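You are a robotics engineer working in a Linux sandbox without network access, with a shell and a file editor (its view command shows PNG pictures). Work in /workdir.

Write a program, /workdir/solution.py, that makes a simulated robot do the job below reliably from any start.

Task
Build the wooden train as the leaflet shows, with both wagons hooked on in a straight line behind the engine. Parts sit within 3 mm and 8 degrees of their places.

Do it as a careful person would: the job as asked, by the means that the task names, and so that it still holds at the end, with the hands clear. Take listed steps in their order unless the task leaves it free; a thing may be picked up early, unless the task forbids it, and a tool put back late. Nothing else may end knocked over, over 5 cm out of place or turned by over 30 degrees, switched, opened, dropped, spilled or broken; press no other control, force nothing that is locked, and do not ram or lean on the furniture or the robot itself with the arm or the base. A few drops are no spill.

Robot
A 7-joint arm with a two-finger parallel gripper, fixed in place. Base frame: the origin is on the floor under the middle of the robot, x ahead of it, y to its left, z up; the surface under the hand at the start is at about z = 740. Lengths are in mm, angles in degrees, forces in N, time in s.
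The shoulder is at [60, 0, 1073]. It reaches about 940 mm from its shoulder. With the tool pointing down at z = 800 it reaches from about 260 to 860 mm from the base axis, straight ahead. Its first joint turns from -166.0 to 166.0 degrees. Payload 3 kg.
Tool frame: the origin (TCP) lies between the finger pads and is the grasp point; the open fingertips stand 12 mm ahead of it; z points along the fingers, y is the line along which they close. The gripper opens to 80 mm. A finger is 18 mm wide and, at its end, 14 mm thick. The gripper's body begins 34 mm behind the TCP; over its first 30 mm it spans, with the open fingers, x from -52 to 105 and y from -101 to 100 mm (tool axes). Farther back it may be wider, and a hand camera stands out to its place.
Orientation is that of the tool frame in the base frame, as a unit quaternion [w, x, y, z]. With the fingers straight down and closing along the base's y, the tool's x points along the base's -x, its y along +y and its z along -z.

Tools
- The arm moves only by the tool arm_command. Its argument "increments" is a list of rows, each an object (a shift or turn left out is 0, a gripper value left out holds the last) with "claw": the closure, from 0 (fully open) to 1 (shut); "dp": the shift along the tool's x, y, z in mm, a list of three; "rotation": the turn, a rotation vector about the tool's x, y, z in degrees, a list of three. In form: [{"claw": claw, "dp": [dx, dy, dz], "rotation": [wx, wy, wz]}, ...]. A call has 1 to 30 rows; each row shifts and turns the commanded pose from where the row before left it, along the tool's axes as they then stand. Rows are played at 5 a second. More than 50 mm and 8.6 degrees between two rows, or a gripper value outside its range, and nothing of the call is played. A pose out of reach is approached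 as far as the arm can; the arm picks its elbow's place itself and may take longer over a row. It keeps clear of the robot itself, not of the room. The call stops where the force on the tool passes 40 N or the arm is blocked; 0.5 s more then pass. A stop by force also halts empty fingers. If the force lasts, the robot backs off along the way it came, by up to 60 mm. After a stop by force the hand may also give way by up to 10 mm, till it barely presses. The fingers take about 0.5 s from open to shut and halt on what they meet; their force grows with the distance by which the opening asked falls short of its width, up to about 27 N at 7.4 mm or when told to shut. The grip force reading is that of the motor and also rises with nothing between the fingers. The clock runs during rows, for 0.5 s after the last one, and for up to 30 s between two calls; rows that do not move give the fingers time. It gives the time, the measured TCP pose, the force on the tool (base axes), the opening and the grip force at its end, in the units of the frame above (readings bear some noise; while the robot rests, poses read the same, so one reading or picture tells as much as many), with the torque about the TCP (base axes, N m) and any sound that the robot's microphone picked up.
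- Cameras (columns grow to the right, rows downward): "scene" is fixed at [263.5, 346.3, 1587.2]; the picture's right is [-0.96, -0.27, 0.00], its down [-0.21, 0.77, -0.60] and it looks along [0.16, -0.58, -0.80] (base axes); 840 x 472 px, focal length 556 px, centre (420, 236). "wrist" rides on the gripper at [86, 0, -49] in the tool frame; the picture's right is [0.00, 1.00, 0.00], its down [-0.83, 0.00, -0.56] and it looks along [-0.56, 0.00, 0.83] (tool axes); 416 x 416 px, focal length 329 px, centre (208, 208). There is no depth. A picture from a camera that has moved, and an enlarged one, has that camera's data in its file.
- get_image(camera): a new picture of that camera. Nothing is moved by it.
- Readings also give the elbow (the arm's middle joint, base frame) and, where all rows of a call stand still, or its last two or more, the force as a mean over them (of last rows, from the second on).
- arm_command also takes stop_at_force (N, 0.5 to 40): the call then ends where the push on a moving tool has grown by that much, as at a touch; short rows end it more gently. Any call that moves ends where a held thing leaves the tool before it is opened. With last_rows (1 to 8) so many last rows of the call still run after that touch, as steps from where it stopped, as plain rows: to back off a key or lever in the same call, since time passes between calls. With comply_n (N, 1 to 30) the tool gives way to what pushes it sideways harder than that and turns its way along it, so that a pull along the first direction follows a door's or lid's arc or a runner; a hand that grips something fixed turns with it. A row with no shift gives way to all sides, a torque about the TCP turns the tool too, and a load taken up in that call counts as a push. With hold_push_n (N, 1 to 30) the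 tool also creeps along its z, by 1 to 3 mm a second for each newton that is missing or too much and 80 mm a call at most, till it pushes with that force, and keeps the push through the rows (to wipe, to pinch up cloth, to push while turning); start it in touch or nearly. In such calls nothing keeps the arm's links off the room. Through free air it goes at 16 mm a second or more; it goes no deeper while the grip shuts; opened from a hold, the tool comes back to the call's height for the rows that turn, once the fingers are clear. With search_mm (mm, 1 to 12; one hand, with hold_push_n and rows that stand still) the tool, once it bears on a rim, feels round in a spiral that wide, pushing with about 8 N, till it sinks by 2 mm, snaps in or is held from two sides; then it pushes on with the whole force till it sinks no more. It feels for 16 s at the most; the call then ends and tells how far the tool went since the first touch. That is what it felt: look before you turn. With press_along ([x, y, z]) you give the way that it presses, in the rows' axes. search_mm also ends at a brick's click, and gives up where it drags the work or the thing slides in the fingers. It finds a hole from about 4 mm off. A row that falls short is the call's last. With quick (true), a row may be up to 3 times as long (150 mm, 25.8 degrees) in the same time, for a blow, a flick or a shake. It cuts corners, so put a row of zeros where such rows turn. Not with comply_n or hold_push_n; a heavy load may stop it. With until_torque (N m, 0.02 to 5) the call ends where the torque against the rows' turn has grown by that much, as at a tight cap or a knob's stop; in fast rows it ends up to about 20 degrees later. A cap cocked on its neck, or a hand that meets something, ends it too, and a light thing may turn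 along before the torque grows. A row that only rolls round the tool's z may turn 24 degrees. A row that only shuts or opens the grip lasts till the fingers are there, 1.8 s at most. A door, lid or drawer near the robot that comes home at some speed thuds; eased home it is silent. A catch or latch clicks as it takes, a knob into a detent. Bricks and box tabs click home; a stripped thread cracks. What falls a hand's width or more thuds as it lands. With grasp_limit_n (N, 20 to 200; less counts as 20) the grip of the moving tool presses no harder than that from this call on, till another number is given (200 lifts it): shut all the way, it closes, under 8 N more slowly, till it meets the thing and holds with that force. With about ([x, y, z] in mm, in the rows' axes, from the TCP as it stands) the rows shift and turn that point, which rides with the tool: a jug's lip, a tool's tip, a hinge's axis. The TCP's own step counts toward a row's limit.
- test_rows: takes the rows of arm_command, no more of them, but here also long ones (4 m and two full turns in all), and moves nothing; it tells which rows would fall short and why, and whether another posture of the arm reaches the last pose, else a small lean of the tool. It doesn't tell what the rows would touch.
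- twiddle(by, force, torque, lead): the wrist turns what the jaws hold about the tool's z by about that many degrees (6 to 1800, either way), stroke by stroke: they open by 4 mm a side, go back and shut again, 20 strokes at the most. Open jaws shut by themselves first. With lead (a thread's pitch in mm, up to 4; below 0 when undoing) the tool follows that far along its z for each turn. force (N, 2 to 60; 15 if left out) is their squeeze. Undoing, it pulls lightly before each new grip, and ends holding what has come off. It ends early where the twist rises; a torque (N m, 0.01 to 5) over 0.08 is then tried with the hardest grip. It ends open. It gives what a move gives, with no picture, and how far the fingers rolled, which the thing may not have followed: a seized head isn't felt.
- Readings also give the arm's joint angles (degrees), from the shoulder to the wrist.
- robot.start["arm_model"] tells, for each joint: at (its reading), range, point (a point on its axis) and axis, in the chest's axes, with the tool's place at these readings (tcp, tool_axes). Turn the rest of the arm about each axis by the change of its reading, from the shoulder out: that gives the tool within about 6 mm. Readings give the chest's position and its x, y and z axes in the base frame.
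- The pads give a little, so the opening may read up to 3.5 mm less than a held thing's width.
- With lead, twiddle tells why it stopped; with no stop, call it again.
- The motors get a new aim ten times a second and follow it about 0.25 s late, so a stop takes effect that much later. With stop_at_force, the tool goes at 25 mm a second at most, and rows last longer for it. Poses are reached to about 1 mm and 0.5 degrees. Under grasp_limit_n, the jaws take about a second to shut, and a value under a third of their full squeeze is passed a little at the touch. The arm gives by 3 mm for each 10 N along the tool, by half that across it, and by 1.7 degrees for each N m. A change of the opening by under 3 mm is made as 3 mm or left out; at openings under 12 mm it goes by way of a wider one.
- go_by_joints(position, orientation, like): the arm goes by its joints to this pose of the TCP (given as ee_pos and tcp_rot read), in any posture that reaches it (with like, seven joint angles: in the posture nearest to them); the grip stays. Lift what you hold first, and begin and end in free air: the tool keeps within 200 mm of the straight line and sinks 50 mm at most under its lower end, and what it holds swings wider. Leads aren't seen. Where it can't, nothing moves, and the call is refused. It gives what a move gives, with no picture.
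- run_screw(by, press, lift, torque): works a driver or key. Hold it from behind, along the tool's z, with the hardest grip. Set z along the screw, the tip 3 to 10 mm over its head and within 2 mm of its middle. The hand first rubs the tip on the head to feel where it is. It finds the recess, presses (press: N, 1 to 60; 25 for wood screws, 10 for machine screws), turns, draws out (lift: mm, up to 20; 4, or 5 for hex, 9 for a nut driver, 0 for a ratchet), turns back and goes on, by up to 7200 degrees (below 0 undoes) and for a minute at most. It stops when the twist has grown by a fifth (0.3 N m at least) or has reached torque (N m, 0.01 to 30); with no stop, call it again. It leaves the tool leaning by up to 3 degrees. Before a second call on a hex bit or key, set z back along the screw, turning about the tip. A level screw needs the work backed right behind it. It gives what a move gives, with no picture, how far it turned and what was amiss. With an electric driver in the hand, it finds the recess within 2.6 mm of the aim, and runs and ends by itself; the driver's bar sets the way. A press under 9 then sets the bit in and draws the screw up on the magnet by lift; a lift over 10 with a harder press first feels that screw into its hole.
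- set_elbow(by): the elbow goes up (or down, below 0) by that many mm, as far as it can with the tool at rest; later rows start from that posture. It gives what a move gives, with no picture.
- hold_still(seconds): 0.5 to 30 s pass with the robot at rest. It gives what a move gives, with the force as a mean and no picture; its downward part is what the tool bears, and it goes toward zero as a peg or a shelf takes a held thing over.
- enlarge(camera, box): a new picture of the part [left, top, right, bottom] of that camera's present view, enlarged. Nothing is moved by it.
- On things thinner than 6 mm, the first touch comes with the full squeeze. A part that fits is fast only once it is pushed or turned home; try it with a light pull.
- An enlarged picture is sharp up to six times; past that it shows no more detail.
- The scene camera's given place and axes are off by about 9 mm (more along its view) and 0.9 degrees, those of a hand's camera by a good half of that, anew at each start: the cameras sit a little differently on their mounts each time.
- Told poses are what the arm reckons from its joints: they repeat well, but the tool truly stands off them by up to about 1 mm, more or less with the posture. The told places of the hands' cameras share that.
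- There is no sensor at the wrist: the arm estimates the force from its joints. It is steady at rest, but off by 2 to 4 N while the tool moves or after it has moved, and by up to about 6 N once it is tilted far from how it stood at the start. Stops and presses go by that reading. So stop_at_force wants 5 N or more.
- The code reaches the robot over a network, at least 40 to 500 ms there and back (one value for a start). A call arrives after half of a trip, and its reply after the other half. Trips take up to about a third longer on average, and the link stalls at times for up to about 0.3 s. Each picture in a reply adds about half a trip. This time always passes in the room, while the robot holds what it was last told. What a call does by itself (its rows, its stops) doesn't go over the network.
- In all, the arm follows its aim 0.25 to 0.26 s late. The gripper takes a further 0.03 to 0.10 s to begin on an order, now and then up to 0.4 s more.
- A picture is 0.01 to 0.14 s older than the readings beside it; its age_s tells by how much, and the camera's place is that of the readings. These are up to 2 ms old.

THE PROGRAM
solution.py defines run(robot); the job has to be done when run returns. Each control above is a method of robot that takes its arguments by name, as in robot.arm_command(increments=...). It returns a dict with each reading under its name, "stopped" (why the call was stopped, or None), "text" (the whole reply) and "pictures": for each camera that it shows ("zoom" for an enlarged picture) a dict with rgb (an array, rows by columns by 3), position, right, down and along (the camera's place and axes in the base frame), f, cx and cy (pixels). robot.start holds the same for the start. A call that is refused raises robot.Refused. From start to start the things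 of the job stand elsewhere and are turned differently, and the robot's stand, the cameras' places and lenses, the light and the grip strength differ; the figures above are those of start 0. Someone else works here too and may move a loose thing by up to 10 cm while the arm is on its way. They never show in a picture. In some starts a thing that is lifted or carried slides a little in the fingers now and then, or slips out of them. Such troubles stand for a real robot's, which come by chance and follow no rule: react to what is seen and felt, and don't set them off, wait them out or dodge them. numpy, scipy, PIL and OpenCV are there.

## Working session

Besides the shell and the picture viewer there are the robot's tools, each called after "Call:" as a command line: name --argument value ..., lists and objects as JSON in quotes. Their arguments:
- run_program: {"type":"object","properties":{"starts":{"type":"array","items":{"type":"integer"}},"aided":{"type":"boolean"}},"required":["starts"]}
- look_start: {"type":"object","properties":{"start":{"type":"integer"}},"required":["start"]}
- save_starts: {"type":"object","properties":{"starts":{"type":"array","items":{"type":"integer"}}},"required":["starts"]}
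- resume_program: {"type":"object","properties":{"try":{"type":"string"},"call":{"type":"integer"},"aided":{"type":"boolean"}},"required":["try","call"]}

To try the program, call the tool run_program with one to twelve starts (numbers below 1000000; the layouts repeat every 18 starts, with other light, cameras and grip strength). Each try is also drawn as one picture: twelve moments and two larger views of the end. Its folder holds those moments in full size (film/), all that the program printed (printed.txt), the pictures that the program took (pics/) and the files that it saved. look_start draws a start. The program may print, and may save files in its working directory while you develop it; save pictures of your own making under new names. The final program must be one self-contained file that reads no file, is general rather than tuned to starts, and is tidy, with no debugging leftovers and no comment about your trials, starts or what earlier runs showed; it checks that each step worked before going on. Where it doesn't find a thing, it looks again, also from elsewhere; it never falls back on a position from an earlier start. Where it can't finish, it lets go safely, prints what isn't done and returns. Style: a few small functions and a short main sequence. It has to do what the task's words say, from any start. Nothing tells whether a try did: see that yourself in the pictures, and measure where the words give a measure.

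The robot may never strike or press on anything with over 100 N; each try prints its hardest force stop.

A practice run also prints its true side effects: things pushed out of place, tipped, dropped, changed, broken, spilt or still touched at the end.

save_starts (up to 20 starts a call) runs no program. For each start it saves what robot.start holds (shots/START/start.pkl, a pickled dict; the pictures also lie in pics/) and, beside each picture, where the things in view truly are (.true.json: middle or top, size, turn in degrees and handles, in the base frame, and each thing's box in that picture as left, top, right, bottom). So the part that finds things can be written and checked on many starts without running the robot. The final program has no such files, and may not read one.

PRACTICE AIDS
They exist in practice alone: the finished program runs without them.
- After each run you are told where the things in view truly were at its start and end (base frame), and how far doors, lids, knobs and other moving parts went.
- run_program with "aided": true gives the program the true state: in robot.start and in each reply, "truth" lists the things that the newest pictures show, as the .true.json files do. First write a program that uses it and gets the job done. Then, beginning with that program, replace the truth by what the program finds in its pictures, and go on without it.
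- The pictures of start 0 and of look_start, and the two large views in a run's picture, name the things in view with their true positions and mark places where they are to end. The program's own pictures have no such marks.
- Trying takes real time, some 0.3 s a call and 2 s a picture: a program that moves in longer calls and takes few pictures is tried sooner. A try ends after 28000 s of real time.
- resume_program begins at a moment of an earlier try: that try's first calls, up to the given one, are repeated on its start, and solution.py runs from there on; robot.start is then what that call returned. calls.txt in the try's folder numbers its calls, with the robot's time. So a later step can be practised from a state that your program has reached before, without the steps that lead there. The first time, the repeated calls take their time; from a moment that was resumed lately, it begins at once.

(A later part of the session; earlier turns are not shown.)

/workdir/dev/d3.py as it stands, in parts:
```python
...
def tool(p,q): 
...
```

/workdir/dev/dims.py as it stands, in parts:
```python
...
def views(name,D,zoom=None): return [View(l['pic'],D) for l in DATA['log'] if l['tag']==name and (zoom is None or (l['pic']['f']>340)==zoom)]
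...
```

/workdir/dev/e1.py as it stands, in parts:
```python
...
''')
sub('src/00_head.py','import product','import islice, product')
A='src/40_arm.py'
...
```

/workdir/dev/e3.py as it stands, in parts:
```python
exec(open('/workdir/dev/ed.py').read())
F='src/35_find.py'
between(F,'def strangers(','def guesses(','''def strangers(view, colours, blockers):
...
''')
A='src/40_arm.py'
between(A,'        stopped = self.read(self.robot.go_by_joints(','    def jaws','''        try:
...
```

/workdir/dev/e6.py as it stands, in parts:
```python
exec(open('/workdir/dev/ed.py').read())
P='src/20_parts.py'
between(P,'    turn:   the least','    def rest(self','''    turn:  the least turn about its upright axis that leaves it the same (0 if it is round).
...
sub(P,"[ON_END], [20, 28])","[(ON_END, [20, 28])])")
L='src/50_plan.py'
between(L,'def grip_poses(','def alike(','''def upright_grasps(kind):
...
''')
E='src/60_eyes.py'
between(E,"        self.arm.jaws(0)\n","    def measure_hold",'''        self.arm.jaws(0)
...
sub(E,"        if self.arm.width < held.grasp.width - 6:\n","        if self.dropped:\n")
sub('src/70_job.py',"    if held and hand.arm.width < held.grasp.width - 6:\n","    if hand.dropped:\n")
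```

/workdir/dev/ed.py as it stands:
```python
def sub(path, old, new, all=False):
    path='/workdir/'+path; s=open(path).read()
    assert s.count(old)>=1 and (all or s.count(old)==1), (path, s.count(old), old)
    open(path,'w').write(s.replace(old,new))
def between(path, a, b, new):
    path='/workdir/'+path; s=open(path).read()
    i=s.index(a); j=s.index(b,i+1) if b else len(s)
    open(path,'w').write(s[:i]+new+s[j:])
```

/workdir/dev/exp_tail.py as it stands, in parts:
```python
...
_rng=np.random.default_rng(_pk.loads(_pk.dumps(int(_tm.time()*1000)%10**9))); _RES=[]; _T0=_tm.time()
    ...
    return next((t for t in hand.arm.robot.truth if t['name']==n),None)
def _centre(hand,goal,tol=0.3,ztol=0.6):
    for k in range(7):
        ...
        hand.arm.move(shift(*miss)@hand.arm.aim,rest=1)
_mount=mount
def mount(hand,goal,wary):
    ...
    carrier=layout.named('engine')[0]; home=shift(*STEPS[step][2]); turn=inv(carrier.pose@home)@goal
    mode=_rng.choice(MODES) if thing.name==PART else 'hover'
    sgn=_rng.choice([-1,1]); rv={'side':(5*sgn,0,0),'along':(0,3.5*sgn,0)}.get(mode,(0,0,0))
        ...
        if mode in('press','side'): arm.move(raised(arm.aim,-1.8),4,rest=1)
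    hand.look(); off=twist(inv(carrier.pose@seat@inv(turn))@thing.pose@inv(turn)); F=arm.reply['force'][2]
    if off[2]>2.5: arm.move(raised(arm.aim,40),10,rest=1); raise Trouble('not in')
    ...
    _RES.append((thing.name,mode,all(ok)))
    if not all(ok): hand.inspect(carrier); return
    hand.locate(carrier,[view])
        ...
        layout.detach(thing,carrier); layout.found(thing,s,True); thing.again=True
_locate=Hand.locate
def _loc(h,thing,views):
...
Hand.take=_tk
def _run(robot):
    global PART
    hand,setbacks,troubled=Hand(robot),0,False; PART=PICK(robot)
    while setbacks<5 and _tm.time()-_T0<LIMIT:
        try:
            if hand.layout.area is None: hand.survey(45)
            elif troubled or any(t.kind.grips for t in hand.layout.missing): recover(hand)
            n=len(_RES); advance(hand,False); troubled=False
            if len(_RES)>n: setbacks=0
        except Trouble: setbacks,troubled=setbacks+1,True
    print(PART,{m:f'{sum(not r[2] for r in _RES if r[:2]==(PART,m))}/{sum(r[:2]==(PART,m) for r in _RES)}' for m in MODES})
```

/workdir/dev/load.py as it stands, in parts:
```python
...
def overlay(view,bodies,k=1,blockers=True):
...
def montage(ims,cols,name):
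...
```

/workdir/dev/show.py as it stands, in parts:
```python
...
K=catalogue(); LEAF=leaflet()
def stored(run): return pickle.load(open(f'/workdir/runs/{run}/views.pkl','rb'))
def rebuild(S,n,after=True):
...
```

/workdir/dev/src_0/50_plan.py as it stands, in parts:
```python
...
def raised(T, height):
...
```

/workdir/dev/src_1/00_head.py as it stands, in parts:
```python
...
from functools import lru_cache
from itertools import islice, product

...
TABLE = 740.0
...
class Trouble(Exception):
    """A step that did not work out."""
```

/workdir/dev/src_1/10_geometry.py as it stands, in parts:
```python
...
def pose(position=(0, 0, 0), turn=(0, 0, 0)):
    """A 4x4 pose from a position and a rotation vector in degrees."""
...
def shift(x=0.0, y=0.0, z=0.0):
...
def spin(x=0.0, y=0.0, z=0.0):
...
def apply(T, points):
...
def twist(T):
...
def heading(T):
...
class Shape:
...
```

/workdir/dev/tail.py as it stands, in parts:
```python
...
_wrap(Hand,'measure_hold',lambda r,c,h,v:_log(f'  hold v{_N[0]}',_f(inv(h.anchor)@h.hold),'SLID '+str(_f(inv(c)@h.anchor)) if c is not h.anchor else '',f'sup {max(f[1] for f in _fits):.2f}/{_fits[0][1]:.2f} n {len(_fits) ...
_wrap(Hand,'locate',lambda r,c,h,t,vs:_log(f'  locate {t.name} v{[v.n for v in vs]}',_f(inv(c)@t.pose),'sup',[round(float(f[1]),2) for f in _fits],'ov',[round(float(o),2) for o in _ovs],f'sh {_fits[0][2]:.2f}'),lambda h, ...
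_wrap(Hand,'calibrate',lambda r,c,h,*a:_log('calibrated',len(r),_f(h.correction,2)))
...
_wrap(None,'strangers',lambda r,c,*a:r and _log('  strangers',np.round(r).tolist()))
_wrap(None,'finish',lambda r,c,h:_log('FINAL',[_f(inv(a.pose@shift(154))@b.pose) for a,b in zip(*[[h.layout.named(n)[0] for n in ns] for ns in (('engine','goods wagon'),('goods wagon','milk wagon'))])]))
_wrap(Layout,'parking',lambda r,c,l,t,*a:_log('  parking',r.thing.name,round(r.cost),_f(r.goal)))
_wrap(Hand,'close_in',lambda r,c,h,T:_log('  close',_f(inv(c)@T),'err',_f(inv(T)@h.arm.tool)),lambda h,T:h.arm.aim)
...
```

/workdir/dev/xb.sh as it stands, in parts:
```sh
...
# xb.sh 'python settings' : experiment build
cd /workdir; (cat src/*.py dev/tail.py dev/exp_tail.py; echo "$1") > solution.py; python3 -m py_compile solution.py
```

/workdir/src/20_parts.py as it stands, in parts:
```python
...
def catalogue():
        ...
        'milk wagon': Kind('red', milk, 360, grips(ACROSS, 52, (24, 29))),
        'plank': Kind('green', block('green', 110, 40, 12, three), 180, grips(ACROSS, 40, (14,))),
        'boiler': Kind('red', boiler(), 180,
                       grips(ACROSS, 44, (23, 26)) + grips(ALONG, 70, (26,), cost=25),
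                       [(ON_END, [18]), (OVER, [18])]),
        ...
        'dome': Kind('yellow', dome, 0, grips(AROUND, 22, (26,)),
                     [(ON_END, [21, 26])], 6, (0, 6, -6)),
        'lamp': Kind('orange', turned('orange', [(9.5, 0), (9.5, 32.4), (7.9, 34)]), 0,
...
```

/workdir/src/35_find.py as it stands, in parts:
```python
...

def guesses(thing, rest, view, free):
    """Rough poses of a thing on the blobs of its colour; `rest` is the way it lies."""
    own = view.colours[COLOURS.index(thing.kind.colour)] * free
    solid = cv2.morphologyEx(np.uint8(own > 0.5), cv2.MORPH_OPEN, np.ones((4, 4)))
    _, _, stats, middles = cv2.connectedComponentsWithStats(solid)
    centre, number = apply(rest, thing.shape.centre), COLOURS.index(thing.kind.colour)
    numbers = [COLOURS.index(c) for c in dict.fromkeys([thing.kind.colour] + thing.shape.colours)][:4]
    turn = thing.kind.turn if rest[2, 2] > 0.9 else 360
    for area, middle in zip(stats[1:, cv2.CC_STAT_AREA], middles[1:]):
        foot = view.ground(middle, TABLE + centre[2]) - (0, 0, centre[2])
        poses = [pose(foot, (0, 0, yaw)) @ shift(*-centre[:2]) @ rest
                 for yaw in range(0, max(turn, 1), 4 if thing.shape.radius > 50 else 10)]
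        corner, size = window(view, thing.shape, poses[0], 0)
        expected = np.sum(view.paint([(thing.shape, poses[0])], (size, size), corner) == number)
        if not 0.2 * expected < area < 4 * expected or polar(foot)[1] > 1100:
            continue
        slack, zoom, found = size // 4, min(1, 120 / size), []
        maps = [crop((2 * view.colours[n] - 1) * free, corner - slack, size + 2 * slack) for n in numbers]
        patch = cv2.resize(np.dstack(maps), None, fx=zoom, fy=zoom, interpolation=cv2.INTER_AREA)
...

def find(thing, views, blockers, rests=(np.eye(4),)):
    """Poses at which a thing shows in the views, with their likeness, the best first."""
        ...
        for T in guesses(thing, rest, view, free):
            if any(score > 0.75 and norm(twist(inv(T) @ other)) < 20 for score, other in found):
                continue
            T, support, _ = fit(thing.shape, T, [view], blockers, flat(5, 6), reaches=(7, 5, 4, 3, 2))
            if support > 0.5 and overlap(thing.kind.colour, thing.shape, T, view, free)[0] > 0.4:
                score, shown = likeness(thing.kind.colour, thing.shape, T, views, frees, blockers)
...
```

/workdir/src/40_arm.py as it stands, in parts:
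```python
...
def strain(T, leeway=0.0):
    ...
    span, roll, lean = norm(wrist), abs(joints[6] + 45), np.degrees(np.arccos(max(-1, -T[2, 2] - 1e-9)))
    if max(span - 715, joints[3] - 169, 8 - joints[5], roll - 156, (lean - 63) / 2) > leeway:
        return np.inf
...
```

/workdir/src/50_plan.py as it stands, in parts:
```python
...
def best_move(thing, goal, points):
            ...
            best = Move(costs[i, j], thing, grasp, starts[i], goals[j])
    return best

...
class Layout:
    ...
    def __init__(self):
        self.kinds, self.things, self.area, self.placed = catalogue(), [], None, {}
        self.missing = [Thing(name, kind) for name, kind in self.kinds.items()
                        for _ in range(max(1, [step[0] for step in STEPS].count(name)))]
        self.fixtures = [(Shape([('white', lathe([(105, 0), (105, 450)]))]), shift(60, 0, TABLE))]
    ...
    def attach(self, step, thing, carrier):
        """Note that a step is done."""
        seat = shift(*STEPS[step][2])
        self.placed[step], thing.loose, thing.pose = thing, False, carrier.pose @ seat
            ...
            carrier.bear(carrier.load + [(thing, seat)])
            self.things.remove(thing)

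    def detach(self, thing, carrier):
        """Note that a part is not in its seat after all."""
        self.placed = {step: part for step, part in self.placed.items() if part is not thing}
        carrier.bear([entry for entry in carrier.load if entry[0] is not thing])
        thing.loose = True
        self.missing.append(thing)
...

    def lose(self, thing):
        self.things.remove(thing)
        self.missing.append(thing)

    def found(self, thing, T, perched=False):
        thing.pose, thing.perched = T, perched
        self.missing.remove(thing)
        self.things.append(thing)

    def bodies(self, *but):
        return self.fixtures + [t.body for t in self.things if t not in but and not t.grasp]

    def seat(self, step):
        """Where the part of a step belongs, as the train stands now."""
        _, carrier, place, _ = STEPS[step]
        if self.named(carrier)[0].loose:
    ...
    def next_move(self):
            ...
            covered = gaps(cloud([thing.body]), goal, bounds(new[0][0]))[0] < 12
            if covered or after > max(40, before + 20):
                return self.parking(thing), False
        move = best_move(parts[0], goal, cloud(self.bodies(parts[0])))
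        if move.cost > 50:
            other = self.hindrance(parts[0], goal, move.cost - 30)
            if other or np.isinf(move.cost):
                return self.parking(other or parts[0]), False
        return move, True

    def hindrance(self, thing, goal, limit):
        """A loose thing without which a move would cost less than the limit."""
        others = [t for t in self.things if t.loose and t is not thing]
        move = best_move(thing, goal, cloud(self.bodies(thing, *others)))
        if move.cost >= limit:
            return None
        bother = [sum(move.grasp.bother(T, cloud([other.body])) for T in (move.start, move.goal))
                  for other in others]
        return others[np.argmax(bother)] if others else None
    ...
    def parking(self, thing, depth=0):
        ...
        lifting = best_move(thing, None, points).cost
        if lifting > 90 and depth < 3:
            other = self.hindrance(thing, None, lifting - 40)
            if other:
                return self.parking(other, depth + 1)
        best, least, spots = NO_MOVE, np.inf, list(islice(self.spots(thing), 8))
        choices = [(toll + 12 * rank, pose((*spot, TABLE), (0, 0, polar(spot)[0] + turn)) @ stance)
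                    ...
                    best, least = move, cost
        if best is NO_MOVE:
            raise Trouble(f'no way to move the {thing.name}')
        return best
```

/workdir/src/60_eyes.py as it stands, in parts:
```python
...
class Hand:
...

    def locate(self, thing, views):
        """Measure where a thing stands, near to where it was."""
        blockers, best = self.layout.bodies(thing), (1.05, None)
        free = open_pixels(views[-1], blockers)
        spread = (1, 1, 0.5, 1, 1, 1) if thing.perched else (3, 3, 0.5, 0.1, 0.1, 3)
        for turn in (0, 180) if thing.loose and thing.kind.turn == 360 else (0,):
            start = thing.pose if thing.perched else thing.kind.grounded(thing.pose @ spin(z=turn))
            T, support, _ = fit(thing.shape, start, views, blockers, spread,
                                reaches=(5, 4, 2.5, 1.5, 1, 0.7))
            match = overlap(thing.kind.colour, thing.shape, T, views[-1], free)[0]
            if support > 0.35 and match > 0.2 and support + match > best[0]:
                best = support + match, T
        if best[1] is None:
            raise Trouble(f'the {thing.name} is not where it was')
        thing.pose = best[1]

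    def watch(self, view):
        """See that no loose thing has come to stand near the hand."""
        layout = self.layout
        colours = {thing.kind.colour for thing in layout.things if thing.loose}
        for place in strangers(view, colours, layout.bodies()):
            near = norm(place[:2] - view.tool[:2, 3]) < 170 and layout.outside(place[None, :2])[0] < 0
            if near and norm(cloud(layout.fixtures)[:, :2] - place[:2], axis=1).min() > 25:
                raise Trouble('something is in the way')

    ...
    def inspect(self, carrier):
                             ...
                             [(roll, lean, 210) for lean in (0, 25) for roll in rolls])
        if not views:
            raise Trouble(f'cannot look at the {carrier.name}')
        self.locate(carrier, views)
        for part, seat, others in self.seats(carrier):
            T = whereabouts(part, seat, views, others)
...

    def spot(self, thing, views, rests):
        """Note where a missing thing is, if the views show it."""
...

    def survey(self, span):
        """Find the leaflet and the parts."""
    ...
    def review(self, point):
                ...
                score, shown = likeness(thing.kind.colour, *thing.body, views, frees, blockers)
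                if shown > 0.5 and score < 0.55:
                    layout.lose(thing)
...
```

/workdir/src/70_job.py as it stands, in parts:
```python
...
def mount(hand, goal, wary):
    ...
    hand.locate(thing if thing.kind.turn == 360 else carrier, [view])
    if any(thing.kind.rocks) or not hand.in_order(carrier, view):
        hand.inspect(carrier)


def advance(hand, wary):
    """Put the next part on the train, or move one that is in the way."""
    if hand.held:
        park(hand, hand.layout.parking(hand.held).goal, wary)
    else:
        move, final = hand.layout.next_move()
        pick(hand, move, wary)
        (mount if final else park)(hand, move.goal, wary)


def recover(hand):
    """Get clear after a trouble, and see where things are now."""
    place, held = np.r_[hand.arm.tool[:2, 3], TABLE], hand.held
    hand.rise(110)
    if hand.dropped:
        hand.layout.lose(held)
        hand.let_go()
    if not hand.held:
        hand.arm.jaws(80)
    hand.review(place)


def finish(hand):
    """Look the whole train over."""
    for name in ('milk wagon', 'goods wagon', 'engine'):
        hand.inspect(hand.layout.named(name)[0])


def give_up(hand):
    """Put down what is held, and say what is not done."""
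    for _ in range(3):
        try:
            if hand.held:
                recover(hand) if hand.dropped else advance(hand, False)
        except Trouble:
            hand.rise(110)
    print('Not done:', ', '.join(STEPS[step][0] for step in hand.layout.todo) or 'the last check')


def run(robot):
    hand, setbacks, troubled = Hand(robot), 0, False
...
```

View /workdir/dev/a.png

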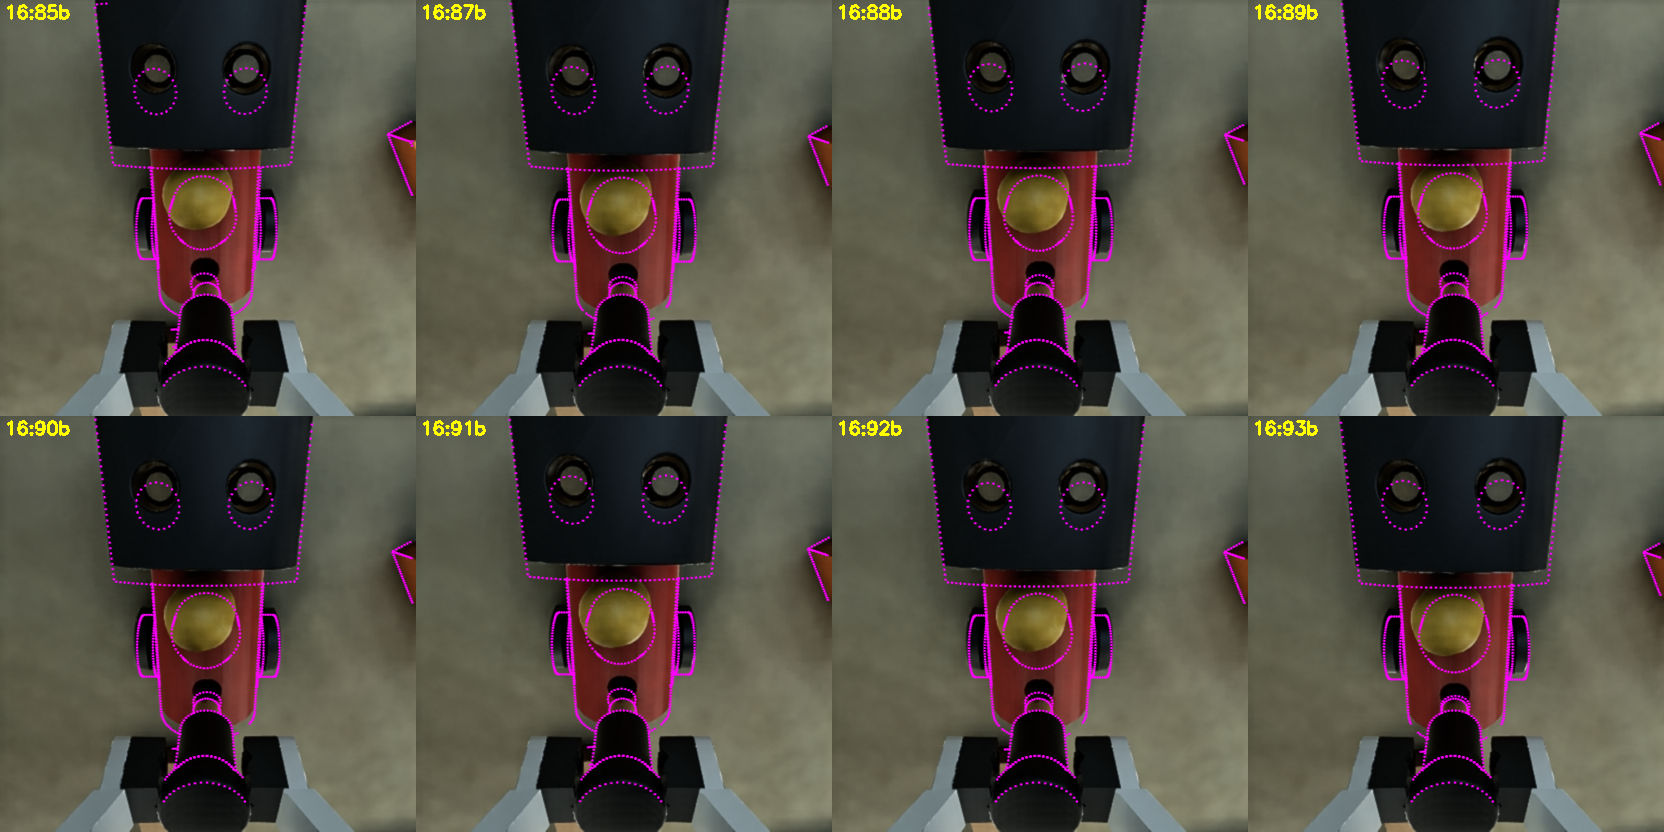

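```bash
cd /workdir && cat > /tmp/e4.py <<'EOF'
exec(open('/workdir/dev/ed.py').read())
# ---- parts
sub('src/20_parts.py',"[(ON_END, [21, 26])], 6, (0, 6, -6)),","[(ON_END, [21, 26]), (OVER, [18])], 3, (0, 6, -6)),")
sub('src/20_parts.py',"""        'plank': Kind('green', block('green', 110, 40, 12, three), 180, grips(ACROSS, 40, (14,))),
""","""        'plank': Kind('green', block('green', 110, 40, 12, three), 180,
                      [((x, 0, 14), ACROSS, 40, abs(x) / 2) for x in (0, -25, 25)]),
""")
sub('src/40_arm.py','(lean - 63) / 2','(lean - 63.5) / 2')
# ---- guesses over all colours of a loaded vehicle
between('src/35_find.py','def guesses(','        if not 0.2 * expected','''def guesses(thing, rest, view, free):
    """Rough poses of a thing on the blobs of its colours; `rest` is the way it lies."""
    paints = [thing.kind.colour] + [part.kind.colour for part, _ in thing.load[::-1]]
    mains, numbers = ([COLOURS.index(colour) for colour in dict.fromkeys(colours)][:4]
                      for colours in (paints, paints + thing.shape.colours))
    own = np.uint8(view.colours[mains].max(0) * free > 0.5)
    if thing.load:
        own = cv2.morphologyEx(own, cv2.MORPH_CLOSE, np.ones((5, 5)))
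    solid = cv2.morphologyEx(own, cv2.MORPH_OPEN, np.ones((4, 4)))
    _, _, stats, middles = cv2.connectedComponentsWithStats(solid)
    centre, turn = apply(rest, thing.shape.centre), thing.kind.turn if rest[2, 2] > 0.9 else 360
    for area, middle in zip(stats[1:, cv2.CC_STAT_AREA], middles[1:]):
        foot = view.ground(middle, TABLE + centre[2]) - (0, 0, centre[2])
        poses = [pose(foot, (0, 0, yaw)) @ shift(*-centre[:2]) @ rest
                 for yaw in range(0, max(turn, 1), 4 if thing.shape.radius > 50 else 10)]
        corner, size = window(view, thing.shape, poses[0], 0)
        expected = np.isin(view.paint([(thing.shape, poses[0])], (size, size), corner), mains).sum()
''')
between('src/35_find.py','def find(','            if any(score > 0.75','''def find(thing, views, blockers, rests=(np.eye(4),), hints=()):
    """Poses at which a thing shows in the views, with their likeness, the best first."""
    frees, found = [open_pixels(view, blockers) for view in views], []
    for view, free in zip(views, frees):
        for T in chain(*[guesses(thing, rest, view, free) for rest in rests], hints):
''')
sub('src/00_head.py','import islice, product','import chain, islice, product')
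sub('src/35_find.py',"[0] > 0.4:","[0] > 0.3:")
# ---- layout
sub('src/50_plan.py','''self.area, self.placed = catalogue(), [], None, {}
''','''self.area, self.placed = catalogue(), [], None, {}
        self.unchecked = []
''')
sub('src/50_plan.py','''        """Note that a step is done."""
''','''        """Note that a step is done, which is yet to be checked."""
''')
sub('src/50_plan.py','''            self.things.remove(thing)

    def detach(''','''            self.things.remove(thing)
        self.doubt(carrier)

    def doubt(self, *vehicles):
        self.unchecked += [vehicle for vehicle in vehicles if vehicle not in self.unchecked]

    def detach(''')
sub('src/50_plan.py','''    def lose(self, thing):
        self.things.remove(thing)
        self.missing.append(thing)
''','''    def lose(self, thing):
        """Note that a thing is not where it was thought to be."""
        if thing.perched:
            return self.try_seat(thing)
        self.things.remove(thing)
        self.missing.append(thing)
        if thing.load:
            self.doubt(thing)

    def try_seat(self, thing):
        """Take a part to be in its seat, till a look at the vehicle tells better."""
        step = next(step for step in self.todo if STEPS[step][0] == thing.name)
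        thing.perched = False
        self.attach(step, thing, next(t for t in self.things + self.missing if t.name == STEPS[step][1]))
''')
between('src/50_plan.py','''            if covered or after > max(40''','    def hindrance(','''            if covered or after > max(40, before + 20):
                parking = self.parking(thing)
                if parking.thing:
                    return parking, False
        move = best_move(parts[0], goal, cloud(self.bodies(parts[0])))
        others = [self.hindrance(parts[0], goal, move.cost - 30)] if move.cost > 50 else []
        if not move.thing:
            others += sorted(loose, key=lambda t: norm(t.pose[:2, 3] - parts[0].pose[:2, 3]))[:4]
        for other in filter(None, others):
            parking = self.parking(other)
            if parking.thing:
                return parking, False
        if not move.thing:
            raise Trouble(f'no way to move the {parts[0].name}')
        return move, True

''')
sub('src/50_plan.py','''        if lifting > 90 and depth < 3:
            other = self.hindrance(thing, None, lifting - 40)
            if other:
                return self.parking(other, depth + 1)
        best, least''','''        other = lifting > 90 and depth < 3 and self.hindrance(thing, None, lifting - 40)
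        best = self.parking(other, depth + 1) if other else NO_MOVE
        if best.thing or np.isinf(lifting):
            return best
        best, least''')
sub('src/50_plan.py','''        best, least, spots = NO_MOVE, np.inf,''','''        least, spots = np.inf,''')
sub('src/50_plan.py','''        if best is NO_MOVE:
            raise Trouble(f'no way to move the {thing.name}')
        return best''','''        return best''')
# ---- eyes
between('src/60_eyes.py','    def locate(','    def watch(','''    def locate(self, thing, views):
        """Measure where a thing stands, near to where it was; a vehicle may have rolled."""
        blockers, best = self.layout.bodies(thing), (1.05, None)
        free, starts = open_pixels(views[-1], blockers), [thing.kind.grounded(thing.pose)]
        spread = (3, 3, 0.5, 0.1, 0.1, 3)
        if thing.perched:
            starts, spread = [thing.pose], (1, 1, 0.5, 1, 1, 1)
        elif thing.kind.turn == 360:
            starts += [starts[0] @ shift(x) for x in (5, -5, 10, -10, 15, -15)]
            starts += [starts[0] @ spin(z=180)] * thing.loose
        for start in starts:
            T, support, _ = fit(thing.shape, start, views, blockers, spread,
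                                reaches=(5, 4, 2.5, 1.5, 1, 0.7))
            match = overlap(thing.kind.colour, thing.shape, T, views[-1], free)[0]
            if support > 0.4 and match > 0.2 and support + match > best[0]:
                best = support + match + 0.01, T
            if support > 0.85 and match > 0.8:
                break
        if best[1] is None:
            self.layout.lose(thing)
            raise Trouble(f'the {thing.name} is not where it was')
        thing.pose = best[1]

''')
sub('src/60_eyes.py','''        if not views:
            raise Trouble(f'cannot look at the {carrier.name}')
        self.locate(carrier, views)
''','''        self.locate(carrier, views or [self.look()])
        self.layout.unchecked.remove(carrier)
''')
between('src/60_eyes.py','    def spot(','    def survey(','''    def spot(self, thing, views, rests, hints=()):
        """Note where a missing thing is, if the views show it."""
        found = find(thing, views, self.layout.bodies(), rests, hints)
        if found and found[0][0] > 0.55:
            self.layout.found(thing, found[0][1])
        return thing not in self.layout.missing

    def search(self, thing, views):
        """Look from close by at the places where the views seem to show a missing thing."""
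        rests = thing.kind.rests
        leads = [T for score, T in find(thing, views, self.layout.bodies(), rests) if score > 0.45]
        for _ in range(2):
            if leads:
                place = apply(leads[0], thing.shape.centre)
                close = self.look_at(place, 3, [(roll, lean, 170 + thing.shape.radius)
                                                for lean in (5, 25, -15) for roll in (0, 90, -80, 170)])
                if self.spot(thing, close or views, rests, leads[:1]):
                    return
                leads = [T for T in leads if norm(apply(T, thing.shape.centre) - place) > 40]

''')
sub('src/60_eyes.py','''                if shown > 0.5 and score < 0.55:''','''                if thing.perched or shown > 0.5 and score < 0.55:''')
# ---- job
sub('src/70_job.py','''    if any(thing.kind.rocks) or not hand.in_order(carrier, view):
        hand.inspect(carrier)
''','''    if not any(thing.kind.rocks) and hand.in_order(carrier, view):
        layout.unchecked.remove(carrier)
''')
between('src/70_job.py','def advance(',None,'''def advance(hand, wary):
    """Put the next part on the train, or move one that is in the way."""
    layout = hand.layout
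    if hand.held:
        move, final = layout.parking(hand.held), False
        if not move.thing:
            raise Trouble(f'no place to put the {hand.held.name} down')
    else:
        move, final = layout.next_move()
        pick(hand, move, wary)
    (mount if final else park)(hand, move.goal, wary)
    if not layout.todo:
        layout.doubt(*[thing for thing in layout.things if thing.load])


def recover(hand):
    """Get clear after a trouble, and see where things are now."""
    layout, place, held = hand.layout, np.r_[hand.arm.tool[:2, 3], TABLE], hand.held
    hand.rise(110)
    if hand.dropped:
        hand.let_go()
        seat = layout.seat(layout.todo[0])
        held.perched = (held.name == STEPS[layout.todo[0]][0] and held.kind.turn < 360
                        and norm(seat[:2, 3] - place[:2]) < 60)
        layout.lose(held)
    if not hand.held:
        hand.arm.jaws(80)
    hand.review(place)


def give_up(hand):
    """Put down what is held, and say what is not done."""
    for _ in range(3):
        try:
            if hand.held:
                recover(hand) if hand.dropped else advance(hand, False)
        except Trouble:
            hand.rise(110)
    print('Not done:', ', '.join(STEPS[step][0] for step in hand.layout.todo) or 'the last check')


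def run(robot):
    hand, setbacks, troubled, wary = Hand(robot), 0, False, True
    for _ in range(200):
        layout = hand.layout
        try:
            if layout.area is None:
                hand.survey(45 + 15 * min(setbacks, 2))
            elif troubled or any(thing.kind.grips for thing in layout.missing):
                recover(hand)
            elif layout.unchecked and not hand.held:
                hand.inspect(layout.unchecked[0])
            elif layout.todo:
                advance(hand, wary)
                wary = True
            else:
                break
            troubled = False
        except Trouble:
            setbacks, troubled, wary = setbacks + 1, True, False
            if setbacks > 12:
                break
    if troubled or hand.layout.todo:
        give_up(hand)
    hand.rise(150)
''')
sub('dev/tail.py',"_wrap(None,'finish',lambda r,c,h:_log('FINAL',","_wrap(Hand,'inspect',lambda r,c,h,t:h.layout.todo or h.layout.unchecked or _log('FINAL',")
sub('dev/tail.py',"_wrap(Layout,'parking',lambda r,c,l,t,*a:_log(","_wrap(Layout,'parking',lambda r,c,l,t,*a:r.thing and _log(")
sub('dev/tail.py',"'sup',[round(float(f[1]),2) for f in _fits],'ov',[round(float(o),2) for o in _ovs],f'sh {_fits[0][2]:.2f}'","'sup/ov',sorted({(round(float(f[1]),2),round(float(o),2)) for f,o in zip(_fits,_ovs)},key=lambda x:-sum(x))[:2],f'sh {_fits[0][2]:.2f}'")
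# ---- experiment
between('dev/exp_tail.py','def _centre(','_mount=mount','''def _P(hand):
    p=hand.arm.picture(); return View(p).told@inv(hand.mount)@hand.hold
def _centre(hand,goal,tol=0.3,ztol=0.7,n=5):
    for k in range(n):
        miss=goal[:3,3]-_P(hand)[:3,3]
        if norm(miss[:2])<tol and abs(miss[2])<ztol or k==n-1 or norm(miss)>4: return k
        hand.arm.move(shift(*miss)@hand.arm.aim,rest=1)
''')
between('dev/exp_tail.py',"    mode=_rng.choice(MODES)","    hand.look(); off=",'''    mode=_rng.choice(MODES) if thing.name==PART else 'base'
    sgn=_rng.choice([-1,1]); seat=home@turn; k=0
    if mode=='facet': seat=home@pose((0,0.8*sgn,14),(-7.5*sgn,0,0))@shift(z=-14)@turn
    G=lambda:carrier.pose@seat
    hand.travel(hand.vantage(carrier,raised(goal,20)@inv(hand.hold)))
    above=approach(hand,carrier,lambda:G()@shift(z=20)@inv(hand.hold),False)
    if mode=='base': descend(arm,above,24)
    elif mode=='light': descend(arm,above,20)
    elif mode=='facet':
        _centre(hand,G()@shift(z=17),0.4,2,4); arm.follow(line(arm.aim,shift(*-17.3*G()[:3,2])@arm.aim,4),stop_at_force=7)
    elif mode=='press':
        if descend(arm,above,19)<1: k=_centre(hand,raised(G(),0.8)); arm.move(raised(arm.aim,-2),4,rest=1)
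''')
between('dev/exp_tail.py',"    if not all(ok): hand.inspect","_locate=Hand.locate",'''    if not all(ok): return
    hand.locate(carrier,[view]); rolled=twist(inv(before)@carrier.pose)[0]
    if abs(rolled)>2.5: _log('EXP rolled',round(rolled,1)); _RES[-1]=(thing.name,mode,0.5)
    layout.unchecked.remove(carrier)
    if thing.name==PART: layout.detach(thing,carrier); layout.found(thing,carrier.pose@home,True); thing.again=True
''')
between('dev/exp_tail.py',"def _run(robot):",None,'''def _run(robot):
    global PART
    hand,setbacks,troubled=Hand(robot),0,False; PART=PICK(robot)
    while setbacks<6 and _tm.time()-_T0<LIMIT:
        layout=hand.layout; n=len(_RES)
        try:
            if layout.area is None: hand.survey(45)
            elif troubled or any(t.kind.grips for t in layout.missing): recover(hand)
            elif layout.unchecked and not hand.held: hand.inspect(layout.unchecked[0])
            elif layout.todo[0]>(3 if PART=='dome' else 4):
                t=layout.placed[3 if PART=='dome' else 4]; T=layout.named('engine')[0].pose@shift(*STEPS[3 if PART=='dome' else 4][2])
                layout.detach(t,layout.named('engine')[0]); layout.found(t,T,True); t.again=True
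            else: advance(hand,False)
            troubled=False
        except Trouble: setbacks,troubled=setbacks+1,True
        if len(_RES)>n: setbacks=0
    print(PART,{m:f'{sum(not r[2] for r in _RES if r[:2]==(PART,m))}+{sum(r[2]==0.5 for r in _RES if r[:2]==(PART,m))}/{sum(r[:2]==(PART,m) for r in _RES)}' for m in MODES})
''')
EOF
python3 /tmp/e4.py && cat > dev/t_find2.py <<'EOF'
__name__='x'; exec(open('/workdir/dev/show.py').read())
def refind(run,ns,name,k=0):
    S=stored(run); vs=[rebuild(S,n)[0] for n in ns]; e=S[ns[0]-1]; old=e
    while not any(t[0]==name for t in old['things']) and old['n']>1: old=S[old['n']-2]
    t=Thing(name,K[name]); load=[x for x in old['things'] if x[0]==name][k][2]
    if load: t.bear([(Thing(p,K[p]),s) for p,s in load])
    B=[(K[n].shape.joined([(K[p].shape,s) for p,s in l]) if l else K[n].shape,P) for n,P,l in e['things'] if n!=name]+[(LEAF,e['fix'][-1])]
    t0=time.time(); r=find(t,vs,B,t.kind.rests)
    print(run,ns,name,[(round(float(s),2),*np.round(T[:3,3]).astype(int).tolist(),round(heading(T)),t.kind.rest(T)) for s,T in r[:4]],f'{time.time()-t0:.1f}s')
for c in eval(sys.argv[1]): refind(*c)
EOF
python3 dev/t_find2.py "[('054_start1',[189,190,191],'engine'),('054_start1',[192,193,194],'engine'),('054_start17',[271,272,273],'dome'),('054_start17',[265,266,267],'dome'),('054_start1',[124,125,126],'dome'),('054_start1',[114,115],'dome'),('053_start8',[184,185,186],'milk wagon'),('053_start8',[187,188,189],'goods wagon'),('053_start8',[190,191,192],'engine'),('054_start9',[51,52],'dome')]"
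```

```text
054_start1 [189, 190, 191] engine [(0.73, 563, -128, 740, -80, 0), (0.73, 563, -128, 740, -80, 0), (0.73, 563, -129, 740, -80, 0)] 1.8s
054_start1 [192, 193, 194] engine [(0.75, 562, -129, 740, -80, 0), (0.75, 563, -128, 740, -80, 0)] 1.8s
054_start17 [271, 272, 273] dome [(0.64, 343, 504, 751, 137, 1), (0.62, 361, 490, 774, 64, 2), (0.62, 361, 490, 774, -116, 2), (0.62, 357, 513, 751, -78, 1)] 0.8s
054_start17 [265, 266, 267] dome [(0.83, 360, 488, 740, 0, 0), (0.73, 344, 506, 751, 129, 1), (0.73, 349, 510, 751, -63, 1), (0.72, 362, 490, 774, 9, 2)] 0.5s
054_start1 [124, 125, 126] dome [(0.92, 526, 136, 751, -125, 1), (0.56, 503, 141, 774, 11, 2), (0.56, 503, 141, 774, -169, 2), (0.53, 484, 148, 751, 121, 1)] 0.6s
054_start1 [114, 115] dome [(0.95, 410, 132, 751, 159, 1), (0.76, 447, 116, 751, -31, 1), (0.6, 431, 122, 774, 8, 2), (0.6, 431, 122, 774, -172, 2)] 0.5s
053_start8 [184, 185, 186] milk wagon [(0.81, 502, -424, 740, -92, 0), (0.76, 502, -424, 740, 88, 0)] 1.7s
053_start8 [187, 188, 189] goods wagon [(0.86, 508, -269, 740, -92, 0), (0.73, 508, -269, 740, 88, 0), (0.73, 508, -269, 740, 88, 0), (0.72, 508, -269, 740, 88, 0)] 2.2s
053_start8 [190, 191, 192] engine [(0.73, 512, -115, 740, -92, 0), (0.73, 512, -114, 740, -92, 0), (0.73, 512, -114, 740, -92, 0)] 2.4s
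054_start9 [51, 52] dome [] 0.0s
```

```bash
cd /workdir && cat > /tmp/v.py <<'EOF'
__name__='x'; exec(open('/workdir/dev/show.py').read())
S=stored('054_start17'); vs=[rebuild(S,n)[0] for n in (271,272,273)]; e=S[271]
B=[(K[n].shape,P) for n,P,l in e['things'] if n!='dome']; t=Thing('dome',K['dome']); ims=[]
for a in (180,165,150,135,120):
    r=find(t,vs,B,[landed(t.shape,spin(y=a))]); print(a,[(round(float(s),2),round(heading(T))) for s,T in r[:3]])
    if a==150: W=r[0][1]
W,sup,_=fit(t.shape,W,vs,B,(2,2,2,10,10,10)); print(sup,np.degrees(np.arccos(W[2,2])),bounds(t.shape,W))
for v in vs:
    k=5; c=(v.project(apply(W,(0,0,20)))*k); ims.append(cv2.getRectSubPix(overlay(v,[(t.shape,W)],k),(330,330),tuple(map(float,c))))
montage(ims,3,'dev/a.png')
EOF
python3 /tmp/v.py
```

```text
180 [(0.62, -116), (0.62, 64), (0.59, 1)]
165 [(0.66, 141), (0.65, 163), (0.63, 170)]
150 [(0.89, 144), (0.65, 171)]
135 [(0.66, 118), (0.66, 136), (0.66, 143)]
120 [(0.64, 143), (0.63, 128), (0.55, -37)]
1.0 151.74967624140484 [[[347.50564378 478.9573167  739.53148835]
  [372.01758933 503.30228021 773.16554396]]]
```

View /workdir/dev/a.png

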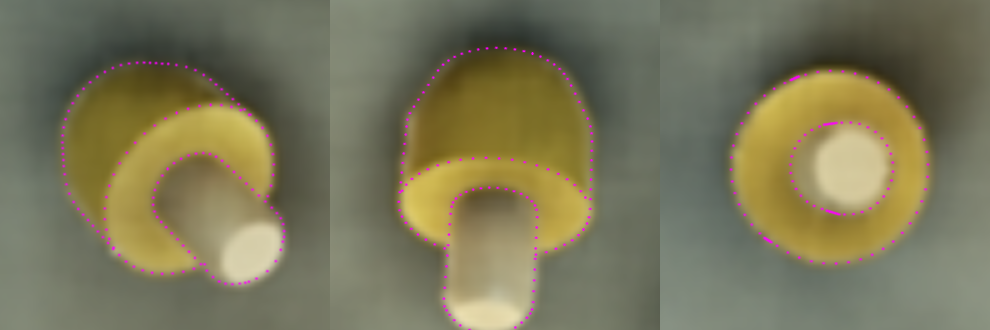

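```bash
cd /workdir && python3 - <<'EOF'
exec(open('/workdir/dev/ed.py').read())
sub('src/20_parts.py',"[(ON_END, [21, 26]), (OVER, [18])], 3, (0, 6, -6)),","[(ON_END, [21, 26])] + [((0, tilt, 0), [19]) for tilt in (113, 151, 180)],\n                     3, (0, 7, -7)),")
sub('src/20_parts.py',"(0, 6, -6)","(0, 7, -7)")
EOF
(python3 dev/t_fall.py 1 "[(0,'dome',3,3),(2,'dome',4,5),(9,'dome',2,4),(1,'dome',1,4)]" & python3 dev/t_fall.py 2 "[(3,'dome',1,3),(4,'chimney',2,5),(10,'roof',2,5),(11,'dome',3,5)]"; wait) 2>&1 | cut -c1-260; dev/xb.sh "MODES=['base','light','press','facet']; PICK=lambda r:'dome'; LIMIT=1800"
```

```text
Still running in the background as job /tmp/bash_jobs.1000/ee416ba5d452 (pid 8657).
```

```bash
cat /tmp/bash_jobs.1000/ee416ba5d452/stdout; ps aux --sort=-%cpu | head -4 | cut -c1-200; which py-spy
```

```text
USER       PID %CPU %MEM    VSZ   RSS TTY      STAT START   TIME COMMAND
root      5136  0.2  0.0      0     0 ?        I    Dec30   0:26 [kdamond.0]which: no py-spy in (/usr/local/sbin:/usr/local/bin:/usr/sbin:/usr/bin:/sbin:/bin)
```

```bash
cd /workdir && kill -- -$(cat /tmp/bash_jobs.1000/ee416ba5d452/pid); sleep 1; cat /tmp/bash_jobs.1000/ee416ba5d452/stdout; sed -n '/^def stances/,/^def route/p;/    def sequel/,$p' src/50_plan.py; python3 - <<'EOF'
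exec(open('/workdir/dev/load.py').read())
K=catalogue()
for n in ('dome','chimney','roof','churn'):
    for r in range(len(K[n].rests)):
        t=time.time(); g=grasps(K[n],K[n].shape,r); print(n,r,len(g),f'{time.time()-t:.1f}',end=' | ')
EOF
```

```text
def stances(thing):
    """Ways to let go of a thing over the origin, with their costs; upright is best.

    Where the hand can't turn a fallen thing all the way, it may be let go a little short. As a
    last resort, a held thing is put down as it hangs from the upright hand.
    """
    kind, up = thing.kind, thing.pose[2, :3]
    if thing.grasp:
        hanging = spin(y=180) @ inv(thing.grasp.tool)
        yield 500, landed(thing.shape, shift(*-hanging[:3, 3]) @ hanging)
    for rest in kind.rests[:1 if up[2] > 0.9 else None]:
        axis, cost = np.cross(rest[2, :3], up), 200 * (1 - rest[2, 2]) ** 2
        for share in (0, 0.5, 1) if norm(axis) > 0.5 else (0,):
            leaning = rest @ spin(*-share * (kind.lean if rest[2, 2] > 0.9 else 14) * unit(axis))
            yield cost + 20 * share, landed(thing.shape, leaning)


def turns(kind, stance):
    """The headings worth trying for a thing that is put down in a stance."""
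    return range(0, 360 if kind.rest(stance) else max(kind.turn, 1), 45)


def route(start, end, points, boxes):
    def sequel(self, thing, goal, points):
        """The cost of what comes after putting a thing down: seating it, or else raising it."""
        parked = Thing(thing.name, thing.kind, thing.kind.grounded(goal))
        if thing.kind.rest(goal) == 0:
            step = max(i for i, s in enumerate(STEPS) if s[0] == thing.name)
            later = cloud(self.bodies(*[t for t in self.things if t.loose]) + self.coming(step))
            return min(100, best_move(parked, self.seat(step), later).cost)
        place = pose((*goal[:2, 3], TABLE), (0, 0, polar(goal[:3, 3])[0]))
        return min([1000] + [best_move(parked, place @ spin(z=turn) @ stance, points).cost
                             for _, stance in stances(parked) if stance[2, 2] > parked.pose[2, 2] + 0.3
                             for turn in turns(thing.kind, stance)])

    def parking(self, thing, depth=0):
        """A move to a free place from which the thing can later go to its seat."""
        points = cloud(self.bodies(thing))
        lifting = best_move(thing, None, points).cost
        other = lifting > 90 and depth < 3 and self.hindrance(thing, None, lifting - 40)
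        best = self.parking(other, depth + 1) if other else NO_MOVE
        if best.thing or np.isinf(lifting):
            return best
        least, spots = np.inf, list(islice(self.spots(thing), 8))
        choices = [(toll + 12 * rank, pose((*spot, TABLE), (0, 0, polar(spot)[0] + turn)) @ stance)
                   for (toll, stance), (rank, spot) in product(stances(thing), enumerate(spots))
                   for turn in turns(thing.kind, stance)]
        for toll, goal in sorted(choices, key=lambda choice: choice[0]):
            move = best_move(thing, goal, points) if toll + 70 < least else NO_MOVE
            if toll + move.cost < least:
                cost = toll + move.cost + self.sequel(thing, move.goal, points)
                if cost < least and (cost < 1000 or thing.grasp):
                    best, least = move, cost
        return best
dome 0 8 0.0 | dome 1 200 0.1 | dome 2 149 0.1 | dome 3 151 0.1 | dome 4 768 0.4 | chimney 0 9 0.0 | chimney 1 148 0.1 | chimney 2 840 0.5 | roof 0 32 0.0 | roof 1 146 0.1 | roof 2 204 0.1 | churn 0 16 0.0 | churn 1 204 0.1 | 
```

```bash
cd /workdir && python3 - <<'EOF'
exec(open('/workdir/dev/ed.py').read())
sub('src/50_plan.py','''    for rest in kind.rests[:1 if up[2] > 0.9 else None]:
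        axis, cost = np.cross(rest[2, :3], up), 200 * (1 - rest[2, 2]) ** 2
        for share in (0, 0.5, 1) if norm(axis) > 0.5 else (0,):
''','''    for rest in kind.rests[:1 if up[2] > 0.9 else None]:
        if rest[2, 2] < -0.2 and rest is not kind.rests[kind.rest(thing.pose)]:
            continue
        axis, cost = np.cross(rest[2, :3], up), 200 * (1 - rest[2, 2]) ** 2
        for share in (0, 0.5, 1) if norm(axis) > 0.4 else (0,):
''')
between('src/50_plan.py','        return min([1000] + [best_move(parked','    def parking(','''        costs = (best_move(parked, place @ spin(z=turn) @ stance, points).cost
                 for _, stance in stances(parked) if 0.3 < stance[2, 2] - parked.pose[2, 2] < 1.3
                 for turn in turns(thing.kind, stance))
        return next(filter(np.isfinite, costs), 1000)

''')
between('src/50_plan.py','        for toll, goal in sorted(choices',None,'''        moves = ((toll, best_move(thing, goal, points))
                 for toll, goal in sorted(choices, key=lambda choice: choice[0]) if toll + 70 < least)
        for toll, move in islice(((toll, move) for toll, move in moves if move.thing), 25):
            cost = toll + move.cost
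            cost += self.sequel(thing, move.goal, points) if cost < least else 0
            if cost < least and (cost < 1000 + toll or thing.grasp):
                best, least = move, cost
        return best
''')
EOF
(timeout 200 python3 dev/t_fall.py 1 "[(0,'dome',3,3),(2,'dome',4,5),(9,'dome',2,4),(1,'dome',1,4)]" & timeout 200 python3 dev/t_fall.py 2 "[(3,'dome',1,3),(4,'chimney',2,5),(10,'roof',2,5),(11,'dome',3,5)]"; wait) 2>&1 | cut -c1-260
```

```text
0 dome 3 656 spots 8 pick 119 PARK dome 121 t31/16 r2 l104 | PARK chimney 12 t12/12 r0 l0 | PARK chimney 12 t12/12 r0 l0 | PARK chimney 12 t12/12 r0 l0 | PARK chimney 12 t12/12 r0 l0 | PARK chimney 12 t12/12 r0 l0 27s
3 dome 1 324 spots 8 pick 45 PARK orange block 27 t0/0 r0 l0 | PARK orange block 0 t0/0 r0 l0 | PARK orange block 0 t0/0 r0 l0 | PARK orange block 0 t0/0 r0 l0 | PARK orange block 0 t0/0 r0 l0 | PARK orange block 0 t0/0 r0 l0 35s
4 chimney 2 393 spots 8 pick 90 PARK chimney 91 t12/12 r2 l180 | PARK chimney 96 t60/23 r1 l97 | chimney 56 t50/33 55s
2 dome 4 626 spots 8 pick 96 PARK dome 97 t3/3 r4 l180 | PARK dome 96 t54/22 r2 l104 | PARK orange block 21 t12/12 r0 l0 | PARK orange block 0 t0/0 r0 l0 | PARK orange block 0 t0/0 r0 l0 | PARK orange block 0 t0/0 r0 l0 64s
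10 roof 2 612 spots 8 pick 90 PARK roof 108 t48/28 r1 l104 | roof 52 t45/45 4s
9 dome 2 547 spots 8 pick 121 PARK dome 122 t20/20 r2 l113 | PARK plank 0 t0/0 r0 l0 | PARK plank 0 t0/0 r0 l0 | PARK plank 0 t0/0 r0 l0 | PARK plank 0 t0/0 r0 l0 | PARK plank 0 t0/0 r0 l0 29s
11 dome 3 440 spots 8 pick 113 PARK dome 138 t20/20 r3 l151 | PARK dome 87 t28/19 r2 l104 | PARK plank 21 t12/12 r0 l0 | PARK teal block 12 t12/12 r0 l0 | PARK yellow ring 12 t12/12 r0 l0 | PARK yellow ring 12 t12/12 r0 l0 47s
1 dome 1 385 spots 8 pick 48 PARK chimney 12 t12/12 r0 l0 | PARK plank 22 t12/12 r0 l0 | PARK teal block 23 t12/12 r0 l0 | PARK teal block 13 t12/12 r0 l0 | PARK teal block 13 t12/12 r0 l0 | PARK teal block 13 t12/12 r0 l0 46s
```

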